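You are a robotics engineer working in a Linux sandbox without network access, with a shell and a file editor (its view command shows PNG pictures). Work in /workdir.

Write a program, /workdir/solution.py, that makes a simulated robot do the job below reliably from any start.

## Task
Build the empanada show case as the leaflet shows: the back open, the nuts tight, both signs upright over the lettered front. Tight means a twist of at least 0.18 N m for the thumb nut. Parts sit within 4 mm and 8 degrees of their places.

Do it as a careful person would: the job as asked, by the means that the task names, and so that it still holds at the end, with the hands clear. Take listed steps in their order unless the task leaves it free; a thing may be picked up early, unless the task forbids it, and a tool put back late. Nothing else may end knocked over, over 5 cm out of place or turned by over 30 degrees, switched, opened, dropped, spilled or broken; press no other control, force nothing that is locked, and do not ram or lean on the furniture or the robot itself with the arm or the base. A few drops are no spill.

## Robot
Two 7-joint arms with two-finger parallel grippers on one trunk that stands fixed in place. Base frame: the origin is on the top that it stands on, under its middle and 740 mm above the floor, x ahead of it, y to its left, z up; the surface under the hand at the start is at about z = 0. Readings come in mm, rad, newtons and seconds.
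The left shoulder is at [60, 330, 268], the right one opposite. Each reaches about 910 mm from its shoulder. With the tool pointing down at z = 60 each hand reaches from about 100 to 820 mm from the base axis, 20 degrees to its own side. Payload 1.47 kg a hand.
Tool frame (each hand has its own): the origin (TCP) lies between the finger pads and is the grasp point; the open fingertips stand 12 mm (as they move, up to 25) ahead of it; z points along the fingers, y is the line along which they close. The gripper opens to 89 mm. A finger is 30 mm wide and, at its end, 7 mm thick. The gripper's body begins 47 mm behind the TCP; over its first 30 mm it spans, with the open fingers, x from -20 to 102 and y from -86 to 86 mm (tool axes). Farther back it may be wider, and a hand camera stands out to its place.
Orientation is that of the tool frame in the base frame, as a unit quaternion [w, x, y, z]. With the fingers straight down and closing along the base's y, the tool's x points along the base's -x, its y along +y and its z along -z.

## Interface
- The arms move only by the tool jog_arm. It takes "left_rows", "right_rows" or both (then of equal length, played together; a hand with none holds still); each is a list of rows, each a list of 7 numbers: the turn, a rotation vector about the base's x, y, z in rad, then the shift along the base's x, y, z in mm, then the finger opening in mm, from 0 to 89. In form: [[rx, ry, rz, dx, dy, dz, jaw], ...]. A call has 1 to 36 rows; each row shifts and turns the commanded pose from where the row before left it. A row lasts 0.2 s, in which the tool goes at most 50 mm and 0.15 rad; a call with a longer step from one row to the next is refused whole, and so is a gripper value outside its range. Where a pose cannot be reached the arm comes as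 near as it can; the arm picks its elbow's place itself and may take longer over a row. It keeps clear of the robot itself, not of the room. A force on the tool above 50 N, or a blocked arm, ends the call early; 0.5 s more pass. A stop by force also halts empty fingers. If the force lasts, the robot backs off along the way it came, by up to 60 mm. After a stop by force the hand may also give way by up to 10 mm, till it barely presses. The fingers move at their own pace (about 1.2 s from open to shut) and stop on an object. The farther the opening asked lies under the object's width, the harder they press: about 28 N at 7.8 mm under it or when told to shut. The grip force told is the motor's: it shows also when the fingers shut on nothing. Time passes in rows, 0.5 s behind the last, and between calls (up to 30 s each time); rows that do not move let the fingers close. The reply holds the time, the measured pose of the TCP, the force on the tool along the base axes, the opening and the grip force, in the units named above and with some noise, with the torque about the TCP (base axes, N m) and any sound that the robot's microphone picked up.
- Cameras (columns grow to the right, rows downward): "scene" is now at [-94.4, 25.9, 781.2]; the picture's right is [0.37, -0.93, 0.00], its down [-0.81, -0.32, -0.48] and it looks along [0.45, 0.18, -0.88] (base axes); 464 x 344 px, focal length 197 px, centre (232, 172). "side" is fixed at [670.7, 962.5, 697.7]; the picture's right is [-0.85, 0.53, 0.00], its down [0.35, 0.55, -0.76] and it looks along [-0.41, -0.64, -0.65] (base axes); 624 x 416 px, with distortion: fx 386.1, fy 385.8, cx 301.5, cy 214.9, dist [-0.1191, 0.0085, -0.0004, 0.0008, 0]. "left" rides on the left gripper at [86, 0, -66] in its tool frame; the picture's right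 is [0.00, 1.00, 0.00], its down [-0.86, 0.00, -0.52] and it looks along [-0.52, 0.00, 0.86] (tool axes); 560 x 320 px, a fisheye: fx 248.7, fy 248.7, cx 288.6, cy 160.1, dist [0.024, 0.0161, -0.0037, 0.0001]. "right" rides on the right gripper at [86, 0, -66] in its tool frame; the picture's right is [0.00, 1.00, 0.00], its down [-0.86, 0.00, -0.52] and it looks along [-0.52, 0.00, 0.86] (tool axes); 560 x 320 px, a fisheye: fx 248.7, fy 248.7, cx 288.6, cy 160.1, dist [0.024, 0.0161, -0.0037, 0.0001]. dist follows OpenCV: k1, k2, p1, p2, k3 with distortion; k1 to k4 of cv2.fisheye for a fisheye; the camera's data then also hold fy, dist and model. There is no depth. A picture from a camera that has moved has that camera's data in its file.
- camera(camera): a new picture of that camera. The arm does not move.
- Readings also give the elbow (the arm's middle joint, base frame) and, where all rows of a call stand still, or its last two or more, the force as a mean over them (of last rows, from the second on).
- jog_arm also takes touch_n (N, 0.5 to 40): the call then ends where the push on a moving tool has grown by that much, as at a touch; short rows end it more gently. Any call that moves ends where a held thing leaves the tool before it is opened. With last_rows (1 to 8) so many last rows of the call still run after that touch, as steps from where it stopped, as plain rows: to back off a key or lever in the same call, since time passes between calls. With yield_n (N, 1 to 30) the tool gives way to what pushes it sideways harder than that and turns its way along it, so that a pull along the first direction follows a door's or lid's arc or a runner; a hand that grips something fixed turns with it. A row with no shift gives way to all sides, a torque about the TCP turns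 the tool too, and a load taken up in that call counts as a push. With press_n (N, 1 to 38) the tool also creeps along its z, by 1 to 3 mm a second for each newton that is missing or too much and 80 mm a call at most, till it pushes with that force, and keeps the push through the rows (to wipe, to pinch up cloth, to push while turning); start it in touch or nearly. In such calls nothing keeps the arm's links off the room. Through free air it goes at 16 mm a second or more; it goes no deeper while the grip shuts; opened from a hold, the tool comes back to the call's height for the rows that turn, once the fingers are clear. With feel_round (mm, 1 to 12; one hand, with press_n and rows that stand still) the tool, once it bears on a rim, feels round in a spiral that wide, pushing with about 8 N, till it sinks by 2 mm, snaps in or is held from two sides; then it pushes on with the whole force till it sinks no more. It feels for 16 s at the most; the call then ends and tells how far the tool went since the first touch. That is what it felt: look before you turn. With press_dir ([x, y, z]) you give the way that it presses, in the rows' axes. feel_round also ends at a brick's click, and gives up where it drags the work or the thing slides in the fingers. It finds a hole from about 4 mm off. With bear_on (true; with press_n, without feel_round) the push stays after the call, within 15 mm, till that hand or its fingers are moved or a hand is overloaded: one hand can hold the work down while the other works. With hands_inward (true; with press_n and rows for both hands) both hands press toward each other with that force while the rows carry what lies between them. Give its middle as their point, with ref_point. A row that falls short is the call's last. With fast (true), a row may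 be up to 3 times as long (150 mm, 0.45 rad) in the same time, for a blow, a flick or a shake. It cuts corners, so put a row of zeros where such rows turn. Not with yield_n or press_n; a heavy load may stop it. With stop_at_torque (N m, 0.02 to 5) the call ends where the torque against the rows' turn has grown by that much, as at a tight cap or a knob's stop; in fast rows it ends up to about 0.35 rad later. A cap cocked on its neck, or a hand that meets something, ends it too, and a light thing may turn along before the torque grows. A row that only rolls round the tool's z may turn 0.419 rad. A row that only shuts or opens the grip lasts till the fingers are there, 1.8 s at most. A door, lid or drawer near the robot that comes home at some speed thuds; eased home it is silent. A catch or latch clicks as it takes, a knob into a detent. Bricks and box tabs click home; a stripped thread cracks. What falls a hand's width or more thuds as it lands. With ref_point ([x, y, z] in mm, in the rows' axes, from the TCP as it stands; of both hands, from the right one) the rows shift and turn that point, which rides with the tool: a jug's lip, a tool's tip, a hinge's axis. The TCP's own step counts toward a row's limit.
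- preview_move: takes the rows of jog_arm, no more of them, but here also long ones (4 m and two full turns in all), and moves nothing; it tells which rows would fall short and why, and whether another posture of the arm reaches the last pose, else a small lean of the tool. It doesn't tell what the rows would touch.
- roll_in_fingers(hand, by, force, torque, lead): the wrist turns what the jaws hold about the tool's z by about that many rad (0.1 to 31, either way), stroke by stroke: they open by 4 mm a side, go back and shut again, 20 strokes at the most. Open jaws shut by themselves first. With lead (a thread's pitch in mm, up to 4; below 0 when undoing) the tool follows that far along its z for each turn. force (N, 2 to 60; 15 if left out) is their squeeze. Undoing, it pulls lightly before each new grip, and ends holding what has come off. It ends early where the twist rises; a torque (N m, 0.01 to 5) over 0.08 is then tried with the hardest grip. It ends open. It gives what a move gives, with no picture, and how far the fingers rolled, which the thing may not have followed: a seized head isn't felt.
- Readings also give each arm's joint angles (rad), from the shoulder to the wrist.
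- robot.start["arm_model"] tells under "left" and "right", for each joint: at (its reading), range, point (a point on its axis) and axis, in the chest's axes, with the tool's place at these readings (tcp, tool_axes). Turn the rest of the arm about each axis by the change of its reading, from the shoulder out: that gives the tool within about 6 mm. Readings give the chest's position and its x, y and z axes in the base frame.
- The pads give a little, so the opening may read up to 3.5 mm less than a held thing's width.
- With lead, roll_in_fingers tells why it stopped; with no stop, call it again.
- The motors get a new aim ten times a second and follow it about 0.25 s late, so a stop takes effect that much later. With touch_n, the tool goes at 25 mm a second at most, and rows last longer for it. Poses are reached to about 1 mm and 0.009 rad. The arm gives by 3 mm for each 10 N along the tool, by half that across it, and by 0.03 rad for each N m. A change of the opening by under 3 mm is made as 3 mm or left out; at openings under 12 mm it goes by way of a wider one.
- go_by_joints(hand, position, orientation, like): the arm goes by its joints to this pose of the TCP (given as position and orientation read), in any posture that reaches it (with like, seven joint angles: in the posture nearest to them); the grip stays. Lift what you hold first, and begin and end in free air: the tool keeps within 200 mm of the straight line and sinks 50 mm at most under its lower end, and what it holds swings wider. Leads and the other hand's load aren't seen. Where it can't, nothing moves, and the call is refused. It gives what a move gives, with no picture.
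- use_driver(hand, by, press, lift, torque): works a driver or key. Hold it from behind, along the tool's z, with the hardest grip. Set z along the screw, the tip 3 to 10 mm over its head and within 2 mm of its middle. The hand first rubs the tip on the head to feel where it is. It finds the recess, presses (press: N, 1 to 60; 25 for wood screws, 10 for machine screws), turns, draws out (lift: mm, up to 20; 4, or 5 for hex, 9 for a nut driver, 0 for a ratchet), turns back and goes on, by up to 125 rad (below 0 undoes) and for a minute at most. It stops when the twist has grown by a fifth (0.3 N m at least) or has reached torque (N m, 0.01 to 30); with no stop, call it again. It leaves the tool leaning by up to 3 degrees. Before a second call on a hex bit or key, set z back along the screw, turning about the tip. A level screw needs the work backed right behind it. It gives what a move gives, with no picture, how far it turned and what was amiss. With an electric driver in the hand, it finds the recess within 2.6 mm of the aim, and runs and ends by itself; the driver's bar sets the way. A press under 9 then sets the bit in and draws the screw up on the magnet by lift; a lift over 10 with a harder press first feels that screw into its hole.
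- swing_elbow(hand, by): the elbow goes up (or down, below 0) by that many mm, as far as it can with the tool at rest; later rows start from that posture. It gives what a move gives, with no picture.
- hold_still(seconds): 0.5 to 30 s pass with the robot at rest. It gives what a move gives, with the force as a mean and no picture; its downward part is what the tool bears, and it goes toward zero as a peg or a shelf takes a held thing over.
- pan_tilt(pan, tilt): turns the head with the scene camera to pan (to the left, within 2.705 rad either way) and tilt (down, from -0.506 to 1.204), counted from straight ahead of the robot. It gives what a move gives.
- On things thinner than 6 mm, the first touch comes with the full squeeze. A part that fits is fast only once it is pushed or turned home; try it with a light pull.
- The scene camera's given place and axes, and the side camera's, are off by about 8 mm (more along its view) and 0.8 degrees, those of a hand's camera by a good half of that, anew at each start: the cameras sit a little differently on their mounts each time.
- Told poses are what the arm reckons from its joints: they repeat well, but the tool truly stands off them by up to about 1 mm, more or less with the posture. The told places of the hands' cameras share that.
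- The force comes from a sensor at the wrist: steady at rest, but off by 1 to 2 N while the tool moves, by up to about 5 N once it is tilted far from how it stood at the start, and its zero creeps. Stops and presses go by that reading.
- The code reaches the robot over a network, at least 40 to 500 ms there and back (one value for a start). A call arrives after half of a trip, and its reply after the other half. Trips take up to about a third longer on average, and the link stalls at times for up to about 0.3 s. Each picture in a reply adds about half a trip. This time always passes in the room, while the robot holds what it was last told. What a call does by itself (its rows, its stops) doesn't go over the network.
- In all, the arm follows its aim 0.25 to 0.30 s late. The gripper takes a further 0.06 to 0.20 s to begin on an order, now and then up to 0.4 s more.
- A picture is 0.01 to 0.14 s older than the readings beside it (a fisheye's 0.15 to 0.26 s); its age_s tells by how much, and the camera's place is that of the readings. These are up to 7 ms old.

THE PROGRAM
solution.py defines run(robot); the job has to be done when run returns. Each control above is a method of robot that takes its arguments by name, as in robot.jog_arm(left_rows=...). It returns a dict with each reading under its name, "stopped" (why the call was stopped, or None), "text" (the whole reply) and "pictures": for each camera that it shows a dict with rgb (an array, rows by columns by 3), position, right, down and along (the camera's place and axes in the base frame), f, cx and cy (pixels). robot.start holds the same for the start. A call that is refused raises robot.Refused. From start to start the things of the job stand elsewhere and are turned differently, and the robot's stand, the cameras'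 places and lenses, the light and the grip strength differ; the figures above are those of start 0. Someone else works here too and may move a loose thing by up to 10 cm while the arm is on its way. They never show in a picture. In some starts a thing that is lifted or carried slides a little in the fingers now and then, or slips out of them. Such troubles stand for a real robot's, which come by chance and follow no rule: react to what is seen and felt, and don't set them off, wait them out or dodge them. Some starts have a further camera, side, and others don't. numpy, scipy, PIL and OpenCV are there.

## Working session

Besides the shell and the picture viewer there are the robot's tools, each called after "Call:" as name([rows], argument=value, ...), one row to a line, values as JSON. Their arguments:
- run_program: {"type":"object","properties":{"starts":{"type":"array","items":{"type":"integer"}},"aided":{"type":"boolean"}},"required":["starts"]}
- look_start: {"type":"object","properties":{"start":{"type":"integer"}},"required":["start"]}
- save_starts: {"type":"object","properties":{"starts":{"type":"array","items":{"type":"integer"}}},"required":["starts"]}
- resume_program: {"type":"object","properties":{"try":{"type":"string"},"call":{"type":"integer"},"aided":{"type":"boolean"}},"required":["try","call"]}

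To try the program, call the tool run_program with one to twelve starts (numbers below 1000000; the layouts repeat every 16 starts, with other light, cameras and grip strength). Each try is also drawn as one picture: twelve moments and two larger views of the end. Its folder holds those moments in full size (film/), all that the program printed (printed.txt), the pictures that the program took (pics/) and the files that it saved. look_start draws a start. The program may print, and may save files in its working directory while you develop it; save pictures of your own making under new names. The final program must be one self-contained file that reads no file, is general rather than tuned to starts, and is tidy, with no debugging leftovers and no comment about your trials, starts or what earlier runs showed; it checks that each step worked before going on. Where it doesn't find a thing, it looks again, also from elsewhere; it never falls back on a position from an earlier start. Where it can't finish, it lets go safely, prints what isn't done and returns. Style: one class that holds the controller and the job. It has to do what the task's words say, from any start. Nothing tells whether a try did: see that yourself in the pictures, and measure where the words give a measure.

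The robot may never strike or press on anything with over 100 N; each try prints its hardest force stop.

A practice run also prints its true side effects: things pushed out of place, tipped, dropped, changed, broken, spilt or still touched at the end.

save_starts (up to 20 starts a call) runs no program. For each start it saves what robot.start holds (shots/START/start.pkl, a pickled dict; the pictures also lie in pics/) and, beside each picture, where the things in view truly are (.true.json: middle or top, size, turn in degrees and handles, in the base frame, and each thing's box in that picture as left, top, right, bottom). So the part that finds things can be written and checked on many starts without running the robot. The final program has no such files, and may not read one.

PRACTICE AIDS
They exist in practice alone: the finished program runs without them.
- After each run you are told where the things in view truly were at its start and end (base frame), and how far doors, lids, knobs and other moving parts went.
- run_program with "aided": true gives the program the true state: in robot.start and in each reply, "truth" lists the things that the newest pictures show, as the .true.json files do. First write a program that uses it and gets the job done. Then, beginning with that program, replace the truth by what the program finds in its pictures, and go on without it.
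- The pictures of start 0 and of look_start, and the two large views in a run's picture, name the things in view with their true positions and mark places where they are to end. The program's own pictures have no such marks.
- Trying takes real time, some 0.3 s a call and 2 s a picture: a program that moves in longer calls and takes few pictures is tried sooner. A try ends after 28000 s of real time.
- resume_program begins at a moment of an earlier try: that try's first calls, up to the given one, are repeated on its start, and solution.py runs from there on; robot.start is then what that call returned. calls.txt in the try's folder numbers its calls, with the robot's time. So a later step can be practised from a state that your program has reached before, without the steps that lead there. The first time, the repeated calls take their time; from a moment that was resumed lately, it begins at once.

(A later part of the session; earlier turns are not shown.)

```bash
cd /workdir && sed -n 318,425p src/a_head.py && cat src/b_see.py
```

```text
        edges.append(moved(frame, flanks(a, b, -0.9 * c, 0.9 * c, int(c / 3) + 1, at(inv(frame), eye), contrast)))
    return np.vstack(edges)


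def drum(radius, low, high, count, eye):
    """The edges of a cylinder that show from an eye."""
    ends = []
    for z, shows in ((high, eye[2] > high), (low, eye[2] < low)):
        end = circle(0, 0, z, radius - 0.3 * shows, count)
        facing = ((eye - end[:, :3]) * end[:, :3])[:, :2].sum(1) > 0
        ends.append(end if shows else end[facing][::2])
    return np.vstack(ends)


def outline(kind, eye, fallen):
    """The edges of a thing that show from an eye, both in the thing's frame."""
    if kind == 'ring':
        return tube(circle(0, 0, 3, 21.9, 20, YELLOW), 2.2, eye)
    if kind == 'rod':
        return tube(line((0, 0, 60), (0, 0, 150), 14), 2.8, eye)
    if kind == 'rod tip':
        return np.vstack([tube(line((0, 0, 155), (0, 0, 165), 5), 2.8, eye), circle(0, 0, ROD_TOP, 2.5, 8)])
    half_x, half_y, height = SIZE[kind]
    if kind == 'base':
        bound = rim(half_x - 2.8, half_y - 2.8, height - 2.8, 28, 4, RED, 3.8, eye)
        facing = bound[bound[:, 2] < 10, :]
        brow = np.c_[facing[:, :2] + 1.8 * facing[:, [4, 3]] * [1, -1], np.full(len(facing), height - 0.7), facing[:, 3:]]
        return np.vstack([rounded(bound, 2.8, eye), brow])
    if kind == 'roof':
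        return np.vstack([rounded(rim(half_x - 0.5, half_y - 0.5, height - 0.5, 4, 5, WARM, 0.5, eye), 0.5, eye)]
                         + [rim(28.7, 3.6, HOLDER_TOP - EAVES, 1.5, 3, DARK, x=x, y=y) for x, y in HOLDERS.values()])
    if kind in RACKS:
        return rim(half_x, half_y, height, 4, 4, WARM, 0, eye)
    if kind == 'tray':
        sides, bends = rim(73.8, 41, height - 0.2, 8, 5, DARK), circle(0, 0, height - 0.2, 6.5, 48, DARK)
        bends[:, :2] += np.sign(bends[:, :2]) * [67.3, 34.5]
        wall_shows = np.cross(sides[:, 3:6], eye - sides[:, :3])[:, 2] > 0.05 * eye[2]
        return np.vstack([sides[wall_shows], bends[np.arange(48) % 12 > 0]])
    if kind in ROUND:
        low = COLLAR * (kind == 'nut')
        edges = [drum(half_x, low, height, 40, eye)]
        if fallen:
            edges.append(tube(line((0, 0, low), (0, 0, height), 4), half_x, eye))
        if kind == 'nut' and eye[2] > height:
            edges.append(circle(0, 0, height, 3, 16))
        if kind == 'nut' and eye[2] < 0:
            collar = np.vstack([circle(0, 0, z, 7, 24) for z in (0, low)])
            near = ((eye - collar[:, :3]) * collar[:, :3])[:, :2].sum(1) > 2.8 * norm(eye[:2])
            edges += [circle(0, 0, 0, 3.7, 16), collar[near]]
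        return np.vstack(edges)
    if kind == 'post' and fallen:
        slot = np.vstack([line((12, y, 5), (12, y, height - 5), 8) for y in (-3.2, 3.2)])
        return np.vstack([moved(pose(yaw=turn), slot) for turn in turns(kind) if at(pose(yaw=-turn), eye)[0] > 0.4 * norm(eye[:2])]
                         + [silhouette(kind, eye, ANY)])
    if kind == 'post':
        quarter = np.vstack([line((11.7, -11, height), (11.7, -4, height), 4),
                             line((11.7, 4, height), (11.7, 11, height), 4),
                             line((11, -3.2, height), (8, -3.2, height), 2),
                             line((8, 3.2, height), (11, 3.2, height), 2),
                             line((6.8, -2.5, height), (6.8, 2.5, height), 2),
                             line((3.7, 2.8, height), (3.7, -2.8, height), 3)])
        return np.vstack([moved(pose(yaw=turn), quarter) for turn in turns(kind)]
                         + [flanks(11.8, 11.8, 4, height - 4, 16, eye)])
    if kind in PANES:
        return tube(trim(kind)[:None if fallen else -24], 2.2, eye)
    contrast = YELLOW if kind == 'yellow sign' else BLACK
    if fallen:
        return silhouette(kind, eye, contrast)
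    top = rim(half_x - 0.3, half_y - 0.3, height, 1, 2.5, contrast)
    far = np.cross(top[:, 3:6], eye - top[:, :3])[:, 2] > 0
    return np.vstack([top[far], flanks(half_x - 0.2, half_y - 0.2, 14, height - 2, 12, eye, contrast)])


def stencil(kind):
    """How a thing looks from above: rows of (tint, height, weight, points in plan)."""
    half_x, half_y, height = SIZE[kind]
    margin = 8 if kind in ROUND else 14
    points = block((-half_x - margin, -half_y - margin), (half_x + margin, half_y + margin), margin / 10)
    if kind in ROUND:
        beyond = norm(points, axis=1) - half_x
    else:
        beyond = (abs(points) - [half_x, half_y]).max(1)
    inside, around = points[beyond < -1], points[(beyond > 3) & (beyond < margin)]
    if kind == 'tea light':
        return [('ring', height, 0.8, points[abs(beyond) < 1]), ('cream', height, 0.4, inside),
                ('cream', height, -0.4, around), ('warm', height, -1, inside), ('dark', height, -0.5, inside)]
    if kind == 'nut':
        return [('ring', height, 0.5, points[abs(beyond) < 1]), ('yellow', height, 0.6, inside),
                ('warm', height, -0.8, around)]
    tint = {'base': 'red', 'tray': 'dark'}.get(kind, 'wood')
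    rows = [(tint, height, 1, inside), (tint, height, -1, around)]
    if kind == 'roof':
        front = block((-74, -59), (74, -45), 1)
        rows += [('yellow', 19, 0.3, front), ('yellow', 19, -0.3, -front)]
    return rows


def cloud(kind):
    """How a thing looks in space: its tint, and points about its middle that have that tint and that have not."""
    if kind in PANES:
        inside = trim(kind)[::2, :3] - [0, 0, halves(kind)[2]]
        return 'trim', inside, np.vstack([inside[::2] * 0.75, inside[1::2] * 1.25])
    half = halves(kind)
    spread = (half + 14) * (half > half.min() if kind != 'post' else 1)  # a flat thing counts as its middle plane
    points = np.random.default_rng(0).uniform(-spread, spread, (3000, 3))
    beyond = norm(points, axis=1) - half[0] if kind in ROUND else np.where(spread, abs(points) - half, -99).max(1)
    tint = {'post': 'ribbed', 'black sign': 'black', 'tray': 'dark', 'roof': 'wood'}.get(kind, 'yellow')
    return tint, points[(-12 < beyond) & (beyond < -2)][:50], points[(3 < beyond) & (beyond < 12)][:70]

    # ---------------------------------------------------------------- pictures

    def develop(self, picture, tool, opening):
        """Turns a picture into a view: white balanced, with the fingers masked out."""
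        axes = Rotation.from_matrix(np.array([picture[k] for k in ('right', 'down', 'along')], float).T)
        view = SimpleNamespace(told=pose(*picture['position']), tool=tool, lens=picture, tints=None)
        view.told[:3, :3] = axes.as_matrix()
        rgb = picture['rgb'].astype(np.float32)
        rows, columns = np.indices(rgb.shape[:2])
        view.free = (np.hypot(columns - picture['cx'], rows - picture['cy']) < 1.08 * picture['f']).astype(np.uint8)
        view.free[:3] = view.free[-3:] = view.free[:, :3] = view.free[:, -3:] = 0
        tip, gap = fingertip(opening) + 1, opening / 2 - 1
        for side in (1, -1):
            for depths, thickness in (((tip - 16, tip), 10), ((tip - 45, tip - 10), 18), ((-60, tip - 38), 46)):
                self.hide(view, at(tool, block((-17, gap, depths[0]), (17, gap + thickness, depths[1]), 9) * [1, side, 1]))
        if self.white is None:
            pixels = rgb[view.free > 0][::7]
            level = pixels.max(1)
            self.white = np.median(pixels[(level > np.median(level)) & (pixels.min(1) > 0.65 * level)], 0)
        view.rgb = rgb * (160 / self.white).astype(np.float32)
        return view

    def hide(self, view, points):
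        hull = cv2.convexHull(np.round(self.project(view, points)).astype(np.int32))
        cv2.fillConvexPoly(view.free, hull, 0)

    def project(self, view, points):
        camera = view.told @ self.mount
        local = (points - camera[:3, 3]) @ camera[:3, :3]
        radius = np.hypot(local[..., 0], local[..., 1]) + 1e-9
        angle, lens = np.arctan2(radius, local[..., 2]), view.lens
        scale = angle * np.polyval([*lens['dist'][::-1], 1], angle ** 2) / radius
        return local[..., :2] * scale[..., None] * [lens['f'], lens['fy']] + [lens['cx'], lens['cy']]

    @staticmethod
    def sample(image, pixels):
        return cv2.remap(image, pixels.astype(np.float32), None, cv2.INTER_LINEAR)

    @staticmethod
    def tints(view):
        """How much each pixel looks like each of the things' colours, from 0 to 1."""
        if view.tints is None:
            r, g, b = np.log(cv2.GaussianBlur(view.rgb, (0, 0), 0.7) + 10).transpose(2, 0, 1)
            warm, hue, light = ramp(r - b, 0.14, 0.34), r - 2 * g + b, np.exp(g) / 170
            red, yellow = ramp(hue, 0.4, 0.6), ramp(r - b, 0.08, 0.25) * ramp(hue, -0.08, -0.25)
            lines = cv2.Canny(np.uint8(np.clip(70 * g - 150, 0, 255)), 12, 20, L2gradient=True) * view.free / np.float32(255)
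            streak = cv2.morphologyEx(r - g, cv2.MORPH_TOPHAT, np.ones((7, 7)))
            view.tints = {'warm': warm, 'red': red, 'yellow': yellow, 'wood': warm * (1 - red) * (1 - yellow), 'ring': g,
                          'dark': (1 - warm) * ramp(light, 0.75, 0.5), 'black': (1 - warm) * ramp(light, 0.55, 0.35),
                          'cream': ramp(g - b, 0, 0.05), 'trim': ramp(streak, 0.04, 0.16) * ramp(hue, 0.05, 0.2),
                          'ribbed': ramp(cv2.GaussianBlur(lines, (0, 0), 3), 0.15, 0.25) * ramp(r - b, 0.5, 0.3)}
        return view.tints

    # ---------------------------------------------------------------- finding things roughly

    def chart(self, views, names, plan, height, weight=0.05):
        """Tints on a level plane, averaged over the views that show each spot."""
        points = np.dstack([plan, np.full(plan.shape[:2], height)])
        totals = dict.fromkeys(names, 0)
        for view in views:
            pixels, sight = self.project(view, points), view.told[:3, 3] - points
            seen = self.sample(view.free, pixels) * sight[..., 2] ** 2 / (sight ** 2).sum(2)
            weight += seen
            for name in names:
                value = self.sample(self.tints(view)[name], pixels)
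                if name == 'ring':  # the edges' strength and doubled direction
                    slope = cv2.Sobel(value, -1, 1, 0) + 1j * cv2.Sobel(value, -1, 0, 1)
                    value = slope ** 2 / (abs(slope) ** 2 + 0.02)
                totals[name] += seen * value
        return {name: total / weight for name, total in totals.items()}

    def spot(self, kind, views, taken, count=1, area=TABLE, floor=0):
        """The best places for a kind of thing in an area, as (score, pose), outside the taken things."""
        cell = 1.5 if kind in ROUND else 4
        plan = np.dstack(np.meshgrid(*(np.arange(low, high, cell) for low, high in zip(*area))))
        rows, layers = stencil(kind), []
        charts = {height: self.chart(views, {row[0] for row in rows if row[1] == height}, plan, floor + height)
                  for height in {row[1] for row in rows}}
        for tint, height, weight, points in rows:
            chart, points = charts[height][tint], points @ [1, 1j] / cell
            if tint == 'ring':
                doubled = weight * points ** 2 / abs(points) ** 2
                layers += [(chart.real, doubled.real, points), (chart.imag, doubled.imag, points)]
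            else:
                layers.append((chart, np.full(len(points), weight), points))
        half = int(max(abs(points).max() for _, _, points in layers)) + 2
        size = 2 * half + 1
        best, best_yaw = np.full(plan.shape[:2], -1.0), np.zeros(plan.shape[:2])
        for yaw in [0] if kind in ROUND else range(0, 360 if kind == 'roof' else 180, 4):
            score = 0
            for chart, weights, points in layers:
                turned = np.round(points * np.exp(1j * np.radians(yaw)) + half * (1 + 1j))
                kernel = np.bincount((turned.imag * size + turned.real).astype(int), weights, size ** 2) / len(points)
                score += cv2.filter2D(np.float32(chart), -1, kernel.reshape(size, size), borderType=cv2.BORDER_CONSTANT)
            best_yaw[score > best], best = yaw, np.maximum(best, score)
        found = []
        while len(found) < count:
            for other, where in taken:
                local = (plan - where[:2, 3]) @ where[:2, :2]
                best[(abs(local) < np.add(SIZE[other][:2], 0.6 * SIZE[kind][1])).all(2)] = -1
            index = np.unravel_index(best.argmax(), best.shape)
            found.append((best[index], pose(*plan[index], floor, yaw=best_yaw[index])))
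            taken = [(kind, found[-1][1])]
        return found

    def rummage(self, kind, views, area, count, spacing):
        """The best poses for one more thing of a kind that may lie in any way in an area."""
        if kind == 'tea light':  # it has the table's colour, but its rim shows
            guesses = [guess for floor in range(0, LEDGE + 12, 7) for guess in self.spot(kind, views, self.fellows(kind), 2, area, floor)]
        else:
            guesses = self.match_cloud(kind, views, area)
        found = []
        for _, where in sorted(guesses, key=lambda guess: -guess[0]):
            if len(found) < count and all(norm((middle(kind, where) - middle(kind, other))[:3, 3]) > spacing for other in found):
                found.append(where)
        return found

    def match_cloud(self, kind, views, area):
        """Poses at which the views agree on the tint of a thing, as (score, pose): drawn at random, then bettered."""
        tint, inside, around = cloud(kind)
        cell, floor, chance = 3, -15, np.random.default_rng(0)
        plan = np.dstack(np.meshgrid(*(np.arange(low, high, cell) for low, high in zip(*area)), indexing='ij'))
        space = np.dstack([np.float32(self.chart(views, [tint], plan, height, 1.0)[tint]) for height in range(floor, 280, cell)])
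        origin = np.r_[area[0], floor]
        space = np.pad(gaussian_filter(space ** 2, 0.8), (0, 1))
        cells = np.argwhere(space > 0.03)
        if not len(cells):
            return []
        places = np.float32(origin + cell * cells)
        known = (self.gaps(places, self.things()) < 0) | (self.gaps(places, self.fellows(kind)) < 7) | (self.berth(places) < 0)
        spaces = np.array([space, space])  # for the points inside and around
        spaces[0][tuple(cells[known].T)] = -0.1
        points, layer = np.vstack([inside, around]) / cell, np.repeat([0, 1], [len(inside), len(around)])
        weights = np.array([1 / len(inside), -1 / len(around)])[layer]

        def rate(middles, turnings):
            axes = turnings.as_matrix()
            index = np.clip(np.round(middles[:, :, None] + axes @ points.T), -1, np.array(space.shape)[:, None] - 1)
            foot = floor + cell * middles[:, 2] - abs(axes[:, 2]) @ halves(kind)
            return spaces[(layer, *index.astype(int).transpose(1, 0, 2))] @ weights + np.minimum(foot + 2, 0) / 100

        odds = np.float64(space[tuple(cells.T)]) ** 2 * ~known + 1e-9
        turnings = Rotation.random(60000, random_state=0)
        middles = chance.choice(cells, 60000, p=odds / odds.sum()) - turnings.apply(chance.choice(inside, 60000) / cell)
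        scores = np.concatenate([rate(middles[k:k + 3000], turnings[k:k + 3000]) for k in range(0, 60000, 3000)])
        for keep in np.geomspace(3000, 300, 60 if kind in ROUND else 300).astype(int):
            best = np.argsort(-scores)[:keep]
            middles, turnings, scores = middles[best], turnings[best], scores[best]
            step = np.exp(chance.uniform(-1.5, 1.5, (keep, 1)))
            shifted = middles + step * chance.normal(0, 0.6, (keep, 3))
            turned = turnings * Rotation.from_rotvec(step * chance.normal(0, 0.05, (keep, 3)))
            rated = rate(shifted, turned)
            gain = rated > scores
            middles[gain], turnings[gain], scores[gain] = shifted[gain], turned[gain], rated[gain]
        return [(score, pose(*origin + cell * centre, *turn) @ pose(z=-halves(kind)[2]))
                for score, centre, turn in zip(scores, middles, turnings.as_rotvec(degrees=True))]

    # ---------------------------------------------------------------- fitting edges

    def probe(self, view, parts, where, reach):
        """The edges of a thing in a view, with the contrast found along each one's normal.

        The thing is given by its kind, or as a list of (kind, pose) of its parts.
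        """
        eye = (view.told @ self.mount)[:3, 3]
        edges = np.vstack([moved(place, outline(kind, at(inv(where @ place), eye), slant(where) > 20))
                           for kind, place in ([(parts, pose())] if isinstance(parts, str) else parts)])
        points = at(where, edges[:, :3])
        pixels = self.project(view, points)
        along = self.project(view, at(where, edges[:, :3] + 0.3 * edges[:, 3:6])) - pixels
        along /= norm(along, axis=1)[:, None] + 1e-9
        normal = along[:, ::-1] * [1, -1]
        steps = np.arange(-2 * reach - 2, 2 * reach + 3) / 2
        path = pixels[:, None] + steps[:, None] * normal[:, None]
        colour = sum(self.sample(view.rgb, path + k * along[:, None]) for k in (-1, 0, 1)) / 3
        slope = (colour[:, 4:] + colour[:, 3:-1] - colour[:, 1:-3] - colour[:, :-4]) / 3
        contrast = np.where(edges[:, 6:].any(1)[:, None], np.einsum('ijk,ik->ij', slope, edges[:, 6:]),
                            norm(slope, axis=2) / 1.7) * self.sample(view.free, path[:, 2:-2])
        seen = self.sample(view.free, pixels[None])[0] > 0
        return SimpleNamespace(view=view, points=points[seen], pixels=pixels[seen], normal=normal[seen],
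                               contrast=contrast[seen], steps=steps[2:-2])

    @staticmethod
    def peaks(probe):
        """For each edge, the offset in pixels to the clearest contrast near it, and whether there is one."""
        value, steps = probe.contrast, probe.steps
        crest = (value[:, 1:-1] >= value[:, :-2]) & (value[:, 1:-1] >= value[:, 2:])
        index = (value[:, 1:-1] * crest * np.exp(-0.6 * (steps[1:-1] / steps[-1]) ** 2)).argmax(1) + 1
        before, top, after = (value[np.arange(len(value)), index + k] for k in (-1, 0, 1))
        offset = steps[index] + 0.25 * np.clip((before - after) / np.minimum(before - 2 * top + after, -1e-6), -1, 1)
        return offset, (top >= np.maximum(before, after)) & (top > 3)

    def slopes(self, probe, moves):
        """How far each edge shifts along its normal, in pixels, under each of some small moves."""
        return np.array([((self.project(probe.view, at(move, probe.points)) - probe.pixels) * probe.normal).sum(1)
                         for move in moves]).T

    @staticmethod
    def solve(slopes, offsets, stiffness, drift):
        """A least-squares step that gives little weight to stray edges; stiffness holds back the drift."""
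        step = np.zeros(slopes.shape[1])
        for spread in (1.5, 0.8, 0.5, 0.5):
            weighted = slopes.T / (1 + ((offsets - slopes @ step) / spread) ** 2)
            step = np.linalg.solve(weighted @ slopes + np.diag(stiffness), weighted @ offsets - stiffness * drift)
        return step

    def fit(self, parts, guess, views, doubt, frame=None):
        """Refines a pose that may be off by doubt (x, y, z, roll, pitch, yaw in the frame's axes).

        Returns the pose and the share of the visible edges that the pictures bear out.
        """
        frame = guess if frame is None else frame
        free = np.flatnonzero(doubt)
        axes, doubt, change = np.eye(6)[free], np.array(doubt, float)[free], np.zeros(len(free))
        moves = [frame @ pose(*axis / 10) @ inv(frame) for axis in axes]
        for search in (1, 0.25, 0, 0, 0):
            where = frame @ pose(*change @ axes) @ inv(frame) @ guess
            probes = [self.probe(view, parts, where, 40 if search else 2) for view in views]
            if sum(len(probe.points) for probe in probes) < 12:
                return guess, 0.0
            slopes = 10 * np.vstack([self.slopes(probe, moves) for probe in probes])
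            if search:
                pixels = search * doubt * np.percentile(abs(slopes), 90, axis=0)
                counts = np.clip(np.ceil(pixels / 0.8), 1, 11 if len(free) < 4 else 3).astype(int)
                trials = block(-counts, counts, 1) * search * doubt / counts
                trials = trials[np.random.default_rng(0).permutation(len(trials))[:15000]]
                value = np.vstack([probe.contrast for probe in probes]).clip(0)
                value = cv2.GaussianBlur(value / (value + 10), (21, 1), max(0.5, (pixels / counts).max()))
                cells = (np.clip(2 * batch @ slopes.T + 80.5, 0, 160).astype(int) for batch in np.array_split(trials, 20))
                score = np.concatenate([value[np.arange(len(value)), batch].mean(1) for batch in cells])
                change += trials[(score - 0.01 * norm((change + trials) / doubt, axis=1)).argmax()]
            else:
                offsets, found = map(np.concatenate, zip(*map(self.peaks, probes)))
                change += self.solve(slopes[found], offsets[found], 1 / doubt ** 2, change)
        return frame @ pose(*change @ axes) @ inv(frame) @ guess, np.mean(found & (abs(offsets) < 1))

    def align_camera(self, views, base):
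        """Finds how the hand's camera sits on its mount from views all round the base; returns the base's pose."""
        small = [pose(*axis / 10) for axis in np.eye(6)]
        drift = np.zeros(9 + 3 * len(views))
        stiffness = np.r_[np.full(9, 0.01), np.full(3 * len(views), 10.0)]
        wobble = drift[9:].reshape(-1, 3)  # the arm stands a little differently in each view
        for reach in (9, 7, 5, 3, 2, 2, 2):
            rows, offsets = [], []
            for k, view in enumerate(views):
                probe = self.probe(view, self.landmarks(), pose(*wobble[k]) @ base, reach)
                offset, found = self.peaks(probe)
                camera = view.told @ self.mount
                row = np.zeros((len(offset), len(drift)))
                row[:, :6] = self.slopes(probe, [camera @ inv(move) @ inv(camera) for move in small])
                row[:, 6:9] = self.slopes(probe, [base @ small[i] @ inv(base) for i in (0, 1, 5)])
                row[:, 9 + 3 * k:12 + 3 * k] = self.slopes(probe, small[:3])
                rows.append(10 * row[found])
                offsets.append(offset[found])
            step = self.solve(np.vstack(rows), np.concatenate(offsets), stiffness, drift)
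            drift += step
            self.mount = self.mount @ pose(*step[:6])
            base = base @ pose(step[6], step[7], yaw=step[8])
        return base
```

```bash
cd /workdir && cat src/c_find.py src/c_hand.py
```

```text
    # ---------------------------------------------------------------- keeping track of things

    def look(self):
        self.call('hold_still', seconds=0.5)
        return self.develop(self.call('camera', camera=self.hand)['pictures'][self.hand], self.tool(), self.read('width'))

    def look_round(self, place):
        """Views of a place from all the sides that the arm gets to with ease."""
        self.grip(89)
        views = []
        for twist in range(-154, 155, 44):
            tools = [self.upright(*self.polar(place)[:2], CRUISE + 10, twist) @ pose(x=away) for away in (160, 110, 60, 0)]
            tools = [tool for tool in tools if self.strain(tool) < 30 and self.berth(at(tool, hand_points(89))).min() > 20]
            with suppress(OutOfReach):
                for tool in tools[:1]:
                    self.travel(tool)
                    views.append(self.look())
        return views

    def has(self, kind):
        return [thing for thing in self.built if thing.kind == kind]

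    def stock(self, kind):
        return [thing for thing in self.loose if thing.kind == kind]

    def missing(self, kind):
        return COUNT.get(kind, 1) - len(self.has(kind)) - len(self.stock(kind))

    def calibrate(self, views):
        """Finds the base, with its front towards the robot, and measures the camera's mount on it."""
        score, base = self.spot('base', views, [])[0]
        if score < 0.4:
            raise Trouble('the base is not in sight')
        base = base @ pose(yaw=180 * (base[:2, 1] @ base[:2, 3] < 0))
        for turn in (90, 0, -90, 180):
            tool = base @ pose(z=CRUISE - 30, yaw=turn) @ pose(x=-60) @ DOWN
            self.travel(tool)
            views = views + [self.look()]
        self.case = self.align_camera(views, base)

    def survey(self, wanted):
        """Looks over the whole table and takes stock, with a closer search if a wanted thing has gone astray."""
        views = []
        for x, y, yaw in SURVEY:
            self.travel(pose(x, y, CRUISE + 55, yaw=yaw) @ pose(pitch=12) @ DOWN)
            views.append(self.look())
        if self.case is None:
            self.calibrate(views)
        elif not self.track_case(views):
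            self.seek_case(views)
        before, self.loose = self.loose, []
        for kind in ('roof', *RACKS, 'tray', *ROUND):
            self.identify(kind, views, [thing for thing in before if thing.kind == kind and not thing.astray])
        for rack in [thing for thing in self.loose if thing.kind in RACKS]:
            self.check_slots(rack, views, before)
        self.loose += [thing for thing in before if thing.astray and thing.kind != wanted]
        for thing in before:
            if thing.astray and thing.kind == wanted:
                self.seek(wanted, thing.where)
        if self.missing(wanted) > 0:
            for rough in self.rummage(wanted, views, TABLE, 2, 100):
                if self.missing(wanted) > 0:
                    self.seek(wanted, middle(wanted, rough))

    def identify(self, kind, views, known):
        """Adds the things of a kind that stand on the table to the stock: found by colour, borne out by their edges."""
        doubt = (8, 8, 0, 0, 0, 0 if kind in ROUND else 4)
        fits = [self.fit(kind, thing.where, views, doubt) for thing in known]
        self.loose += [Thing(kind, where) for where, quality in fits if quality > 0.6]
        count = self.missing(kind)
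        if count < 1:
            return
        taken = [('base', self.case)] + [(thing.kind, thing.where) for thing in self.loose]
        parts = [(kind, pose())] + [(part, pose(x, y, SIZE[kind][2])) for part, x, y in RACKS.get(kind, [])]
        found = []
        for score, rough in self.spot(kind, views, taken, count + 2):
            options = [rough @ pose(yaw=turn) for turn in (turns(kind) if kind in RACKS else [0])]
            if known and kind in RACKS:
                options = [nearest(options, known[0].where)]
            where, quality = max((self.fit(parts, option, views, doubt) for option in options), key=lambda fit: fit[1])
            if score > 0.3 and score + quality > 0.8:
                found.append((score + quality, where))
        self.loose += [Thing(kind, where) for _, where in sorted(found, key=lambda pair: -pair[0])[:count]]
        if kind in RACKS and not found:
            self.loose += known  # something may cover it

    def check_slots(self, rack, views, before):
        """Adds the parts in a rack to the stock. Glass hardly shows from above, so a pane counts till it is taken."""
        for kind, x, y in RACKS[rack.kind]:
            slot, where = (rack.kind, x, y), rack.where @ pose(x, y, SIZE[rack.kind][2])
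            if kind in PANES:
                there = any(thing.slot == slot for thing in before) or all(thing.kind != rack.kind for thing in before)
            else:
                where, quality = self.fit(kind, where, views, (2, 2, 0, 0, 0, 1))
                there = quality > 0.55
            if there:
                self.loose.append(Thing(kind, where, slot))

    def seek(self, kind, place):
        """Looks closely round a place for things of a kind, however they lie, and puts them in the stock."""
        views = self.look_round(place)
        doubtful = [thing for thing in self.stock(kind) if not thing.slot and apart(thing.where, place) < 160
                    and self.fit(kind, thing.where, views, (2, 2, 0, 0, 0, 0))[1] < 0.85]
        self.loose = [thing for thing in self.loose if all(thing is not other for other in doubtful)]
        while self.missing(kind) > 0:
            roughs = self.rummage(kind, views, place[:2, 3] + [[-190], [190]], 8, 15)
            fits = sorted((self.fit_any(kind, rough, views) for rough in roughs), key=lambda fit: -fit[1])
            fits = [self.fit_any(kind, where, views) for where, _ in fits[:4]]
            where, quality = max((fit for fit in fits if self.vacant(kind, fit[0])), key=lambda fit: fit[1], default=(None, 0))
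            if quality < (0.45 if kind in PANES else 0.62):
                break
            if kind in SIGNS and self.upside_down(where, views):
                where = flipped(kind, where)
            self.loose.append(Thing(kind, rested(kind, where, 4)))

    def vacant(self, kind, where):
        """Tells whether a thing could be at a pose without being inside another or one that is already known."""
        centre = middle(kind, where)[None, :3, 3]
        return self.room(centre) > -3 and self.gaps(centre, self.fellows(kind))[0] > 5

    def fit_any(self, kind, rough, views):
        """The exact pose of a thing that may lie in any way, and the share of its edges that bear it out."""
        if rough[2, 2] < 0:
            rough = flipped(kind, rough)
        if kind in ROUND:
            options, tilt, twist = [rough, pose(*middle(kind, rough)[:3, 3] - [0, 0, halves(kind)[2]])], 15, 0
        else:
            twists, twist = {'post': ((0, 22, 45, 67), 11), 'roof': ((0, 180), 4)}.get(kind, ((0,), 4))
            options, tilt = [rough @ pose(yaw=turn) for turn in twists], 4
        fits = [self.fit(kind, option, views, (5, 5, 5, tilt, tilt, twist), middle(kind, option)) for option in options]
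        where = max(fits, key=lambda fit: fit[1])[0]
        return self.fit(kind, where, views, (3, 3, 14 if kind == 'post' else 3, tilt / 2, tilt / 2, twist), middle(kind, where))

    def upside_down(self, sign, views):
        """Tells whether the lettering, which belongs in the upper half of a sign, is in the lower half of its pose."""
        votes = 0
        for view in views:
            eye = at(inv(sign), view.told[:3, 3])
            face = np.copysign(3, eye[1])
            pixels = self.project(view, at(sign, [block((-22, face, low), (22, face, low + 8), 1) for low in (11, 25)]))
            if self.sample(view.free, pixels).all():
                lower, upper = self.sample(view.rgb, pixels).std(1).sum(1)
                votes += (eye[1] / norm(eye)) ** 2 * (lower - upper) / (lower + upper + 5)
        return votes > 0

    def landmarks(self):
        """The parts of the case that show where it stands, as far as it is built."""
        tips = [('rod tip', pose(x, y)) for x, y in RODS]
        if self.has('roof'):
            nuts = [('nut', nut.where) for nut in self.has('nut')]
            return [('roof', pose(z=EAVES))] + nuts + tips[len(nuts):]
        rods = [('rod', place) for _, place in tips if all(apart(place, post.where) > 1 for post in self.has('post'))]
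        rings = [] if self.has('tray') else [('ring', pose(x, 0, DECK)) for x in RINGS]
        return [('base', pose())] + tips + rods + rings

    def track_case(self, views):
        """Follows small shifts of the case; tells whether it is still there."""
        where, quality = self.fit(self.landmarks(), self.case, views, (3, 3, 0, 0, 0, 1))
        if quality > 0.4:
            self.case = where
        return quality > 0.4

    def seek_case(self, views):
        kind, height = ('roof', EAVES) if self.has('roof') else ('base', 0)
        _, rough = self.spot(kind, views, [], floor=height)[0]
        rough = rough @ pose(z=-height, yaw=180 * (rough[:2, 0] @ self.case[:2, 0] < 0))
        where, quality = self.fit(self.landmarks(), rough, views, (8, 8, 0, 0, 0, 4))
        if quality < 0.4:
            raise Trouble('the case is not in sight')
        self.case = where

    def track_loose(self, thing, close):
        """Takes a new look at a thing on the table.

        A thin one in a rack is placed with the help of the rack. From close by, a nut shows which way up it lies.
        """
        kind, where, views = thing.kind, thing.where, [self.look()]
        parts = [] if kind in PANES else [(kind, pose())]
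        if thing.slot and kind != 'post':
            rack, x, y = thing.slot
            parts.append((rack, pose(-x, -y, -SIZE[rack][2])))
        doubt, frame = (7, 7, 0, 0, 0, 0 if kind in ROUND and slant(where) < 5 else 4), pose(*middle(kind, where)[:3, 3])
        fit = self.fit(parts, where, views, doubt, frame)
        if close and kind == 'nut' and abs(frame[2, 3] - halves(kind)[2]) < 0.1:
            other, quality = self.fit(parts, flipped(kind, where), views, doubt, frame)
            fit = (other, quality) if quality > fit[1] + 0.1 else fit
        if fit[1] < 0.35:
            raise Trouble(f'the {kind} is not where it was')
        thing.where = fit[0]

    def track_held(self, view):
        """Measures how far the held thing has slid down in the fingers, then masks it out of the view."""
        kind = self.held.kind
        if kind not in PANES + SIGNS:
            doubt = (4, 0, 10, 0, 3, 0) if kind in ('tray', 'roof') else (0, 0, 10, 0, 0, 0)
            fits = [self.fit(kind, view.tool @ self.hold @ pose(z=-slide), [view], doubt) for slide in (4, 18, 30)]
            where, quality = max(fits, key=lambda fit: fit[1] - abs((inv(self.hold) @ inv(view.tool) @ fit[0])[2, 3]) / 300)
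            if quality > 0.4:
                self.hold = inv(view.tool) @ where
        self.mask_held(view, kind, self.hold)

    def mask_held(self, view, kind, hold):
        half_x, half_y, height = np.add(SIZE[kind], 1)
        self.hide(view, at(view.tool @ hold, block((-half_x, -half_y, 0), (half_x, half_y, height), 10)))

    # ---------------------------------------------------------------- taking and setting down

    def grasps(self, thing):
        """The ways to take a thing, in groups, the handiest first."""
        kind, where = thing.kind, thing.where
        if kind in ROUND and where[2, 2] < -0.7:  # it is righted in two goes, with a rest on its rim
            return rim_pinches(kind, where, 120, 3.5), *self.grasps(Thing(kind, flipped(kind, where)))
        if kind in ROUND and where[2, 2] < 0.7:
            return [rim_pinches(kind, where, lean, inset) for lean, inset in ((-78, 4.5), (-90, 5), (90, 7))]
        if kind in SIGNS and slant(where) > 50 or where[2, 2] < -0.5:
            return pinches(kind, where, (37, 45)), pinches(kind, where, (90, 75, 110, 130))
        grasps = [where @ pose(0, HANDLE * (kind == 'roof'), GRASP[kind][0], yaw=turn) for turn in turns(kind)]
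        if kind in ROUND and (thing.astray or self.cramped(where, thing) > 0):  # lean about the low corner of the fingertips
            leans = (12, 8), (22, 8), (32, 8), (22, 3), (26, 3), (30, 3), (42, 13), (54, 15)
            grasps += [grasp @ pose(z=(15 - shift) * np.sin(np.radians(lean)) - 26.5, pitch=side * lean)
                       @ pose(-shift * side, 0, 25) for grasp in grasps for lean, shift in leans for side in (1, -1)]
        grasps = [grasp @ DOWN for grasp in grasps]
        if kind != 'post':
            return grasps,
        groups = grasps + pinches(kind, where, (30, 42, 54)), pinches(kind, where, (90, 72))
        if slant(where) > 60:  # if it rests on an edge, level fingers can still roll it on to a face
            level = pose(z=4) @ where @ pose(yaw=np.degrees(np.arctan2(where[2, 1], where[2, 0])))
            groups += pinches(kind, level, (42, 54, 72, 90)),
        return groups if thing.astray else (grasps, *groups)

    def approach(self, groups, opening, thing, lift):
        self.tried.append(self.go_over(groups, opening, thing, lift))
        self.jaw = self.opening = opening
        return self.tried[-1]

    def shut_on(self, thing, width):
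        self.width = width
        self.grip(width - 9)
        if not self.gripping():
            raise Trouble(f'the fingers missed the {thing.kind}')
        self.held, self.loose = thing, [other for other in self.loose if other is not thing]

    def take(self, thing):
        """Picks a thing up, looking at it from high up and from close by."""
        kind = thing.kind
        height, width, opening = GRASP[kind]
        by_edges = kind in SIGNS and thing.where[2, 2] < np.cos(np.radians(50))
        if by_edges:
            width, opening = 2 * SIZE[kind][0], 2 * SIZE[kind][0] + 9
        lift = 0 if kind in ROUND else 26  # straight up, out of its rack
        tool = self.approach(self.grasps(thing), opening, thing, lift)
        if kind == 'post' and tool[:3, 2] @ thing.where[:3, 2] > 0:
            thing.where = flipped(kind, thing.where)
        grasp = inv(thing.where) @ tool
        hover = pose(z=height - max(top for *_, top in bulk(kind)) - 40)
        for close in (False, True):
            axis = thing.where[:3, 2]
            self.track_loose(thing, close)
            if axis @ thing.where[:3, 2] < 0:
                return self.take(thing)
            self.descend(thing.where @ grasp @ hover)
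        if self.touch(pose(z=3 * by_edges) @ thing.where @ grasp, 5, 5):
            raise Trouble(f'the fingers met something at the {kind}')
        if by_edges and self.touch(pose(z=-6.5) @ self.aim, 1.5, 1):  # down to what it lies on
            self.move(pose(z=1.5) @ self.aim)
        self.shut_on(thing, width)
        missed = (inv(self.tool()) @ thing.where @ grasp)[0, 3]  # the fingers centre it the other way
        self.hold = pose(x=missed) @ inv(grasp)
        if kind == 'post':  # its faces now lie on the fingers
            self.hold = self.hold @ pose(yaw=(np.degrees(np.arctan2(self.hold[1, 1], self.hold[1, 0])) + 45) % 90 - 45)
        self.move(pose(z=lift) @ self.aim if lift else self.aim @ pose(z=-22), 6)
        self.rise()

    def feel_brink(self):
        """Finds the table's near edge by coming at it from outside with the fingertips under its top."""
        beyond = pose(*BEYOND, 15) @ DOWN
        self.grip(0)
        self.travel(self.backed(beyond))
        self.move(pose(z=35) @ beyond)
        if self.touch(beyond) or not self.touch(pose(x=170) @ beyond, 3, 4):
            raise Trouble("the table's edge is not where it was sought")
        self.brink = self.tool()[0, 3] + 15
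        self.move(pose(x=-10) @ self.aim)

    def route(self, pane, start):
        """The way with the least in it along which a flat pane gets to jut out over the table's near edge."""
        half, thickness, depth = halves(pane.kind)
        plate = block((-half, -depth, 0), (half, depth, 0), 24)
        bends = [pose(x, y, thickness, yaw=heading(start) + turn) for turn in (0, 40, -40)
                 for x, y in block((0, 480), (max(0, start[0, 3]), TABLE[1][1]), 60)]
        ends = [pose(self.brink + depth - 32, y, thickness, yaw=turn) for y in (540, 620) for turn in (90, -90)]

        def way(stops, count):
            return [between(a, b, (k + 1) / count) for a, b in zip([start, *stops], stops) for k in range(count)]

        def rubs(stops):
            points = np.vstack([at(where, plate) for where in way(stops, 6)])
            close = (self.gaps(points, self.things(pane)) < 3) | (self.berth(points) < 10)
            return close.sum() + sum(map(apart, [start, *stops], stops)) / 100

        stops = min(itertools.product(bends, ends), key=rubs)
        if rubs(stops) > len(plate):
            raise OutOfReach(f"the {pane.kind} has no free way to the table's edge")
        return way(stops, 18)

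    def drag(self, pane):
        """Presses on a pane that lies flat and slides it to the table's edge, where a finger gets under it."""
        if self.brink == -np.inf:
            self.feel_brink()
        centre = middle(pane.kind, pane.where)
        start = pose(*centre[:3, 3], yaw=heading(centre))
        route = self.route(pane, start)
        grasps = [pose(z=SIZE[pane.kind][1] + fingertip(50) + 1, yaw=turn) @ DOWN for turn in range(0, 360, 20)]
        grasp = min(grasps, key=lambda grasp: max(self.cost(where @ grasp, 50, pane) for where in [start, *route[2::3]]))
        self.approach([[start @ grasp]], 50, pane, 0)
        self.move(pose(z=30) @ start @ grasp)
        self.touch(pose(z=-8) @ start @ grasp)
        self.follow([where @ grasp for where in route], press_n=6)
        pane.where = rested(pane.kind, route[-1] @ inv(start) @ pane.where, 40)
        self.rise()
        self.track_loose(pane, False)

    def scoop(self, pane, dragged=False):
        """Takes a fallen pane by an edge; if it lies flat, the hand pinches it aslant and tips it up into line."""
        kind, width = pane.kind, GRASP[pane.kind][1]

        def around(edge, side, tilt, depth):
            """The tool with an edge so deep between the fingers, steeper than the pane by a tilt."""
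            return edge @ pose(roll=-tilt) @ pose(0, depth * np.tan(np.radians(tilt)) / 2, 25 - depth, yaw=side) @ DOWN

        for tilt, depth, play in ((0, 32, 16), (0, 22, 7), (18, 24, 4), (33, 18, 3.5), (46, 14, 3)):
            opening = (width + depth * np.sin(np.radians(tilt))) / np.cos(np.radians(tilt)) + 2 * play
            mouth = block((-15, -opening / 2, -10), (15, opening / 2, 25), 4)  # nothing else may come between the fingers
            bites = [(where, edge, side) for where, edge, side, askew in edge_bites(kind, pane.where)
                     if (tilt < 20 or askew < 40) and self.room(at(around(edge, side, tilt, depth), mouth), pane) > 0]
            tools = [around(edge, side, tilt, depth) for _, edge, side in bites]
            with suppress(OutOfReach):
                tool = self.approach([tools], opening, pane, 60)
                break
        else:
            if dragged or abs(pane.where[2, 1]) < 0.95:
                raise OutOfReach(f'the hand finds no way to the {kind}')
            self.drag(pane)
            return self.scoop(pane, True)
        where, edge, side = bites[[other is tool for other in tools].index(True)]
        self.descend(tool @ pose(z=-45))
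        if self.touch(tool, 3, 3):
            raise Trouble(f'the fingers met something at the {kind}')
        if tilt:
            hinge = edge @ pose(z=at(inv(edge) @ middle(kind, where), corners(kind))[:, 2].min())
            self.grip(0)
            if not self.follow([around(hinge @ pose(roll=-tipped) @ inv(hinge) @ edge, side, tilt - tipped, depth)
                                for tipped in np.linspace(0, tilt, 2 + tilt // 3)]):
                raise Trouble(f'the {kind} would not tip up')
        self.shut_on(pane, width)
        self.hold = inv(around(edge, side, 0, depth)) @ where
        self.cruise = CRUISE + 85  # it may hang by a corner
        self.move(pose(z=30) @ self.aim, 6)
        self.rise()

    def regrip(self):
        """Stands the held pane on the table between loosened fingers, and brings them to the middle of its top edge."""
        self.stand()
        pane, self.held, self.cruise = self.held, None, CRUISE
        _, width, self.opening = GRASP[pane.kind]
        self.loose.append(pane)
        self.grip(13)
        self.move(nearest(self.grasps(pane)[0], self.aim), 6)
        self.shut_on(pane, width)
        self.hold = inv(self.aim) @ pane.where
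        self.rise()

    def release(self):
        """Lets go and draws the hand back."""
        self.held = None
        self.grip(self.opening)
        self.move(self.aim @ pose(z=-30), 15)
        self.rise()

    def fetch(self, kind):
        """Takes a thing of a kind, a stray one first, and changes the grasp till the fingers point along its upright."""
        if not self.stock(kind):
            raise Trouble(f'no {kind} is in sight')
        thing = min(self.stock(kind), key=lambda thing: apart(thing.where, self.case) - 1000 * thing.astray)
        if kind in PANES and thing.astray:
            self.scoop(thing)
            return self.regrip()
        for _ in range(7):
            unsure = kind == 'nut' and thing.astray  # which way up it is shows only on the table
            self.take(thing)
            if self.hold[2, 2] < -0.995 and not unsure:
                return
            self.set_down()
        raise Trouble(f'the {kind} could not be taken from above')

    def cramped(self, spot, ignore=None):
        """How ill a spot on the table suits an upright hand, also once the case stands at its full height."""
        beside = (abs(at(inv(self.case), spot[:3, 3])[:2]) - SIZE['base'][:2]).max()
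        low, high = at(spot, [[0, 0, 0]]), at(spot, [[0, 0, 95], [0, 0, 250]])
        return (max(0, 45 - self.room(low, ignore)) + max(0, 75 - min(self.room(high, ignore), *self.berth(high), beside))
                + self.strain(self.upright(*self.polar(spot)[:2], 30, 0)))

    def free_spots(self, kind, rest):
        """Two groups of poses on open patches of the table: the best are near the hand, and out of the panes' way."""
        def suits(spot):
            if self.room(at(middle(kind, spot), block(-halves(kind), halves(kind), 15))) < 12:
                return False
            return rest[2, 2] > 0.7 or any(self.cost(tool, 60) < 45 for tool in self.grasps(Thing(kind, spot))[0])

        spots = [pose(x, y) for x, y in block(*BENCH, 30)]
        spots.sort(key=lambda spot: 30 * self.cramped(spot) + apart(spot, self.aim) + 400 * (spot[1, 3] > self.case[1, 3]))
        return [list(filter(suits, [spot @ pose(yaw=turn) @ rest for spot in group for turn in range(0, 360, 45)]))
                for group in (spots[:4], spots[4:60:3])]

    def free_nuts(self):
        """Moves the nuts away from the arm's foot and from the case, while the hand can still lean over that."""
        def cost(nut):
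            return 100 * sum(apart(nut.where, tool) < 20 for tool in self.tried) - self.polar(nut.where)[1]

        for _ in range(4):
            nuts = [nut for nut in self.stock('nut') if nut.astray or self.cramped(nut.where, nut) > 20]
            if nuts:
                self.take(min(nuts, key=cost))
                self.set_down()

    def stand(self, slot=None):
        """Stands the held thing in a slot or on a free patch of the table, or lays it there if it is held from the side.

        A wide thing that lay level goes back to where it was.
        """
        thing, kind, rest = self.held, self.held.kind, pose()
        if self.hold[2, 2] > 0.7:
            rest = flipped(kind, rest)
        elif self.hold[2, 2] > -0.45:
            x, y = -self.hold[2, :2] / norm(self.hold[2, :2])
            tilt, lean = 90, np.degrees(np.arccos(-self.hold[2, 2]))
            if kind in ROUND:  # from a small tilt it tips on to its foot or its rim by itself
                tilt = lean - 61 if self.hold[0, 2] > 0 else max(90, lean - 23)
            height = np.interp(tilt, (0, 45), halves(kind)[:0:-1])
            rest = pose(z=height, roll=tilt * y, pitch=-tilt * x) @ pose(z=-halves(kind)[2])
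        if slot:
            rack, x, y = slot
            groups = [[self.stock(rack)[0].where @ pose(x, y, SIZE[rack][2], yaw=turn) for turn in turns(kind)]]
        elif kind in ('tray', 'roof') and not thing.astray:
            groups = [[thing.where]]
        else:
            groups = self.free_spots(kind, rest)
        raised = pose(z=max(0, 1 - at(rest @ inv(self.hold), hand_points(self.width))[:, 2].min()))  # for the fingertips
        tool = self.go_over([[raised @ spot @ inv(self.hold) for spot in spots] for spots in groups], self.opening)
        self.descend(pose(z=45) @ tool)
        if slot:
            self.enter(SIZE[rack][2] + 10)
        if not self.touch(pose(z=-20) @ tool, 2, 4):
            raise Trouble(f'the {kind} met no table')
        thing.where, thing.slot = rested(kind, inv(raised) @ tool @ self.hold, 4 if slot else 20), slot

    def set_down(self):
        """Puts the held thing aside; a pane, which can't stand by itself, goes into its rack."""
        slots = [('pane rack', x, y) for kind, x, y in RACKS['pane rack'] if kind == self.held.kind]
        self.stand(next((slot for slot in slots if all(slot != thing.slot for thing in self.loose)), None))
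        self.loose.append(self.held)
        self.release()
```

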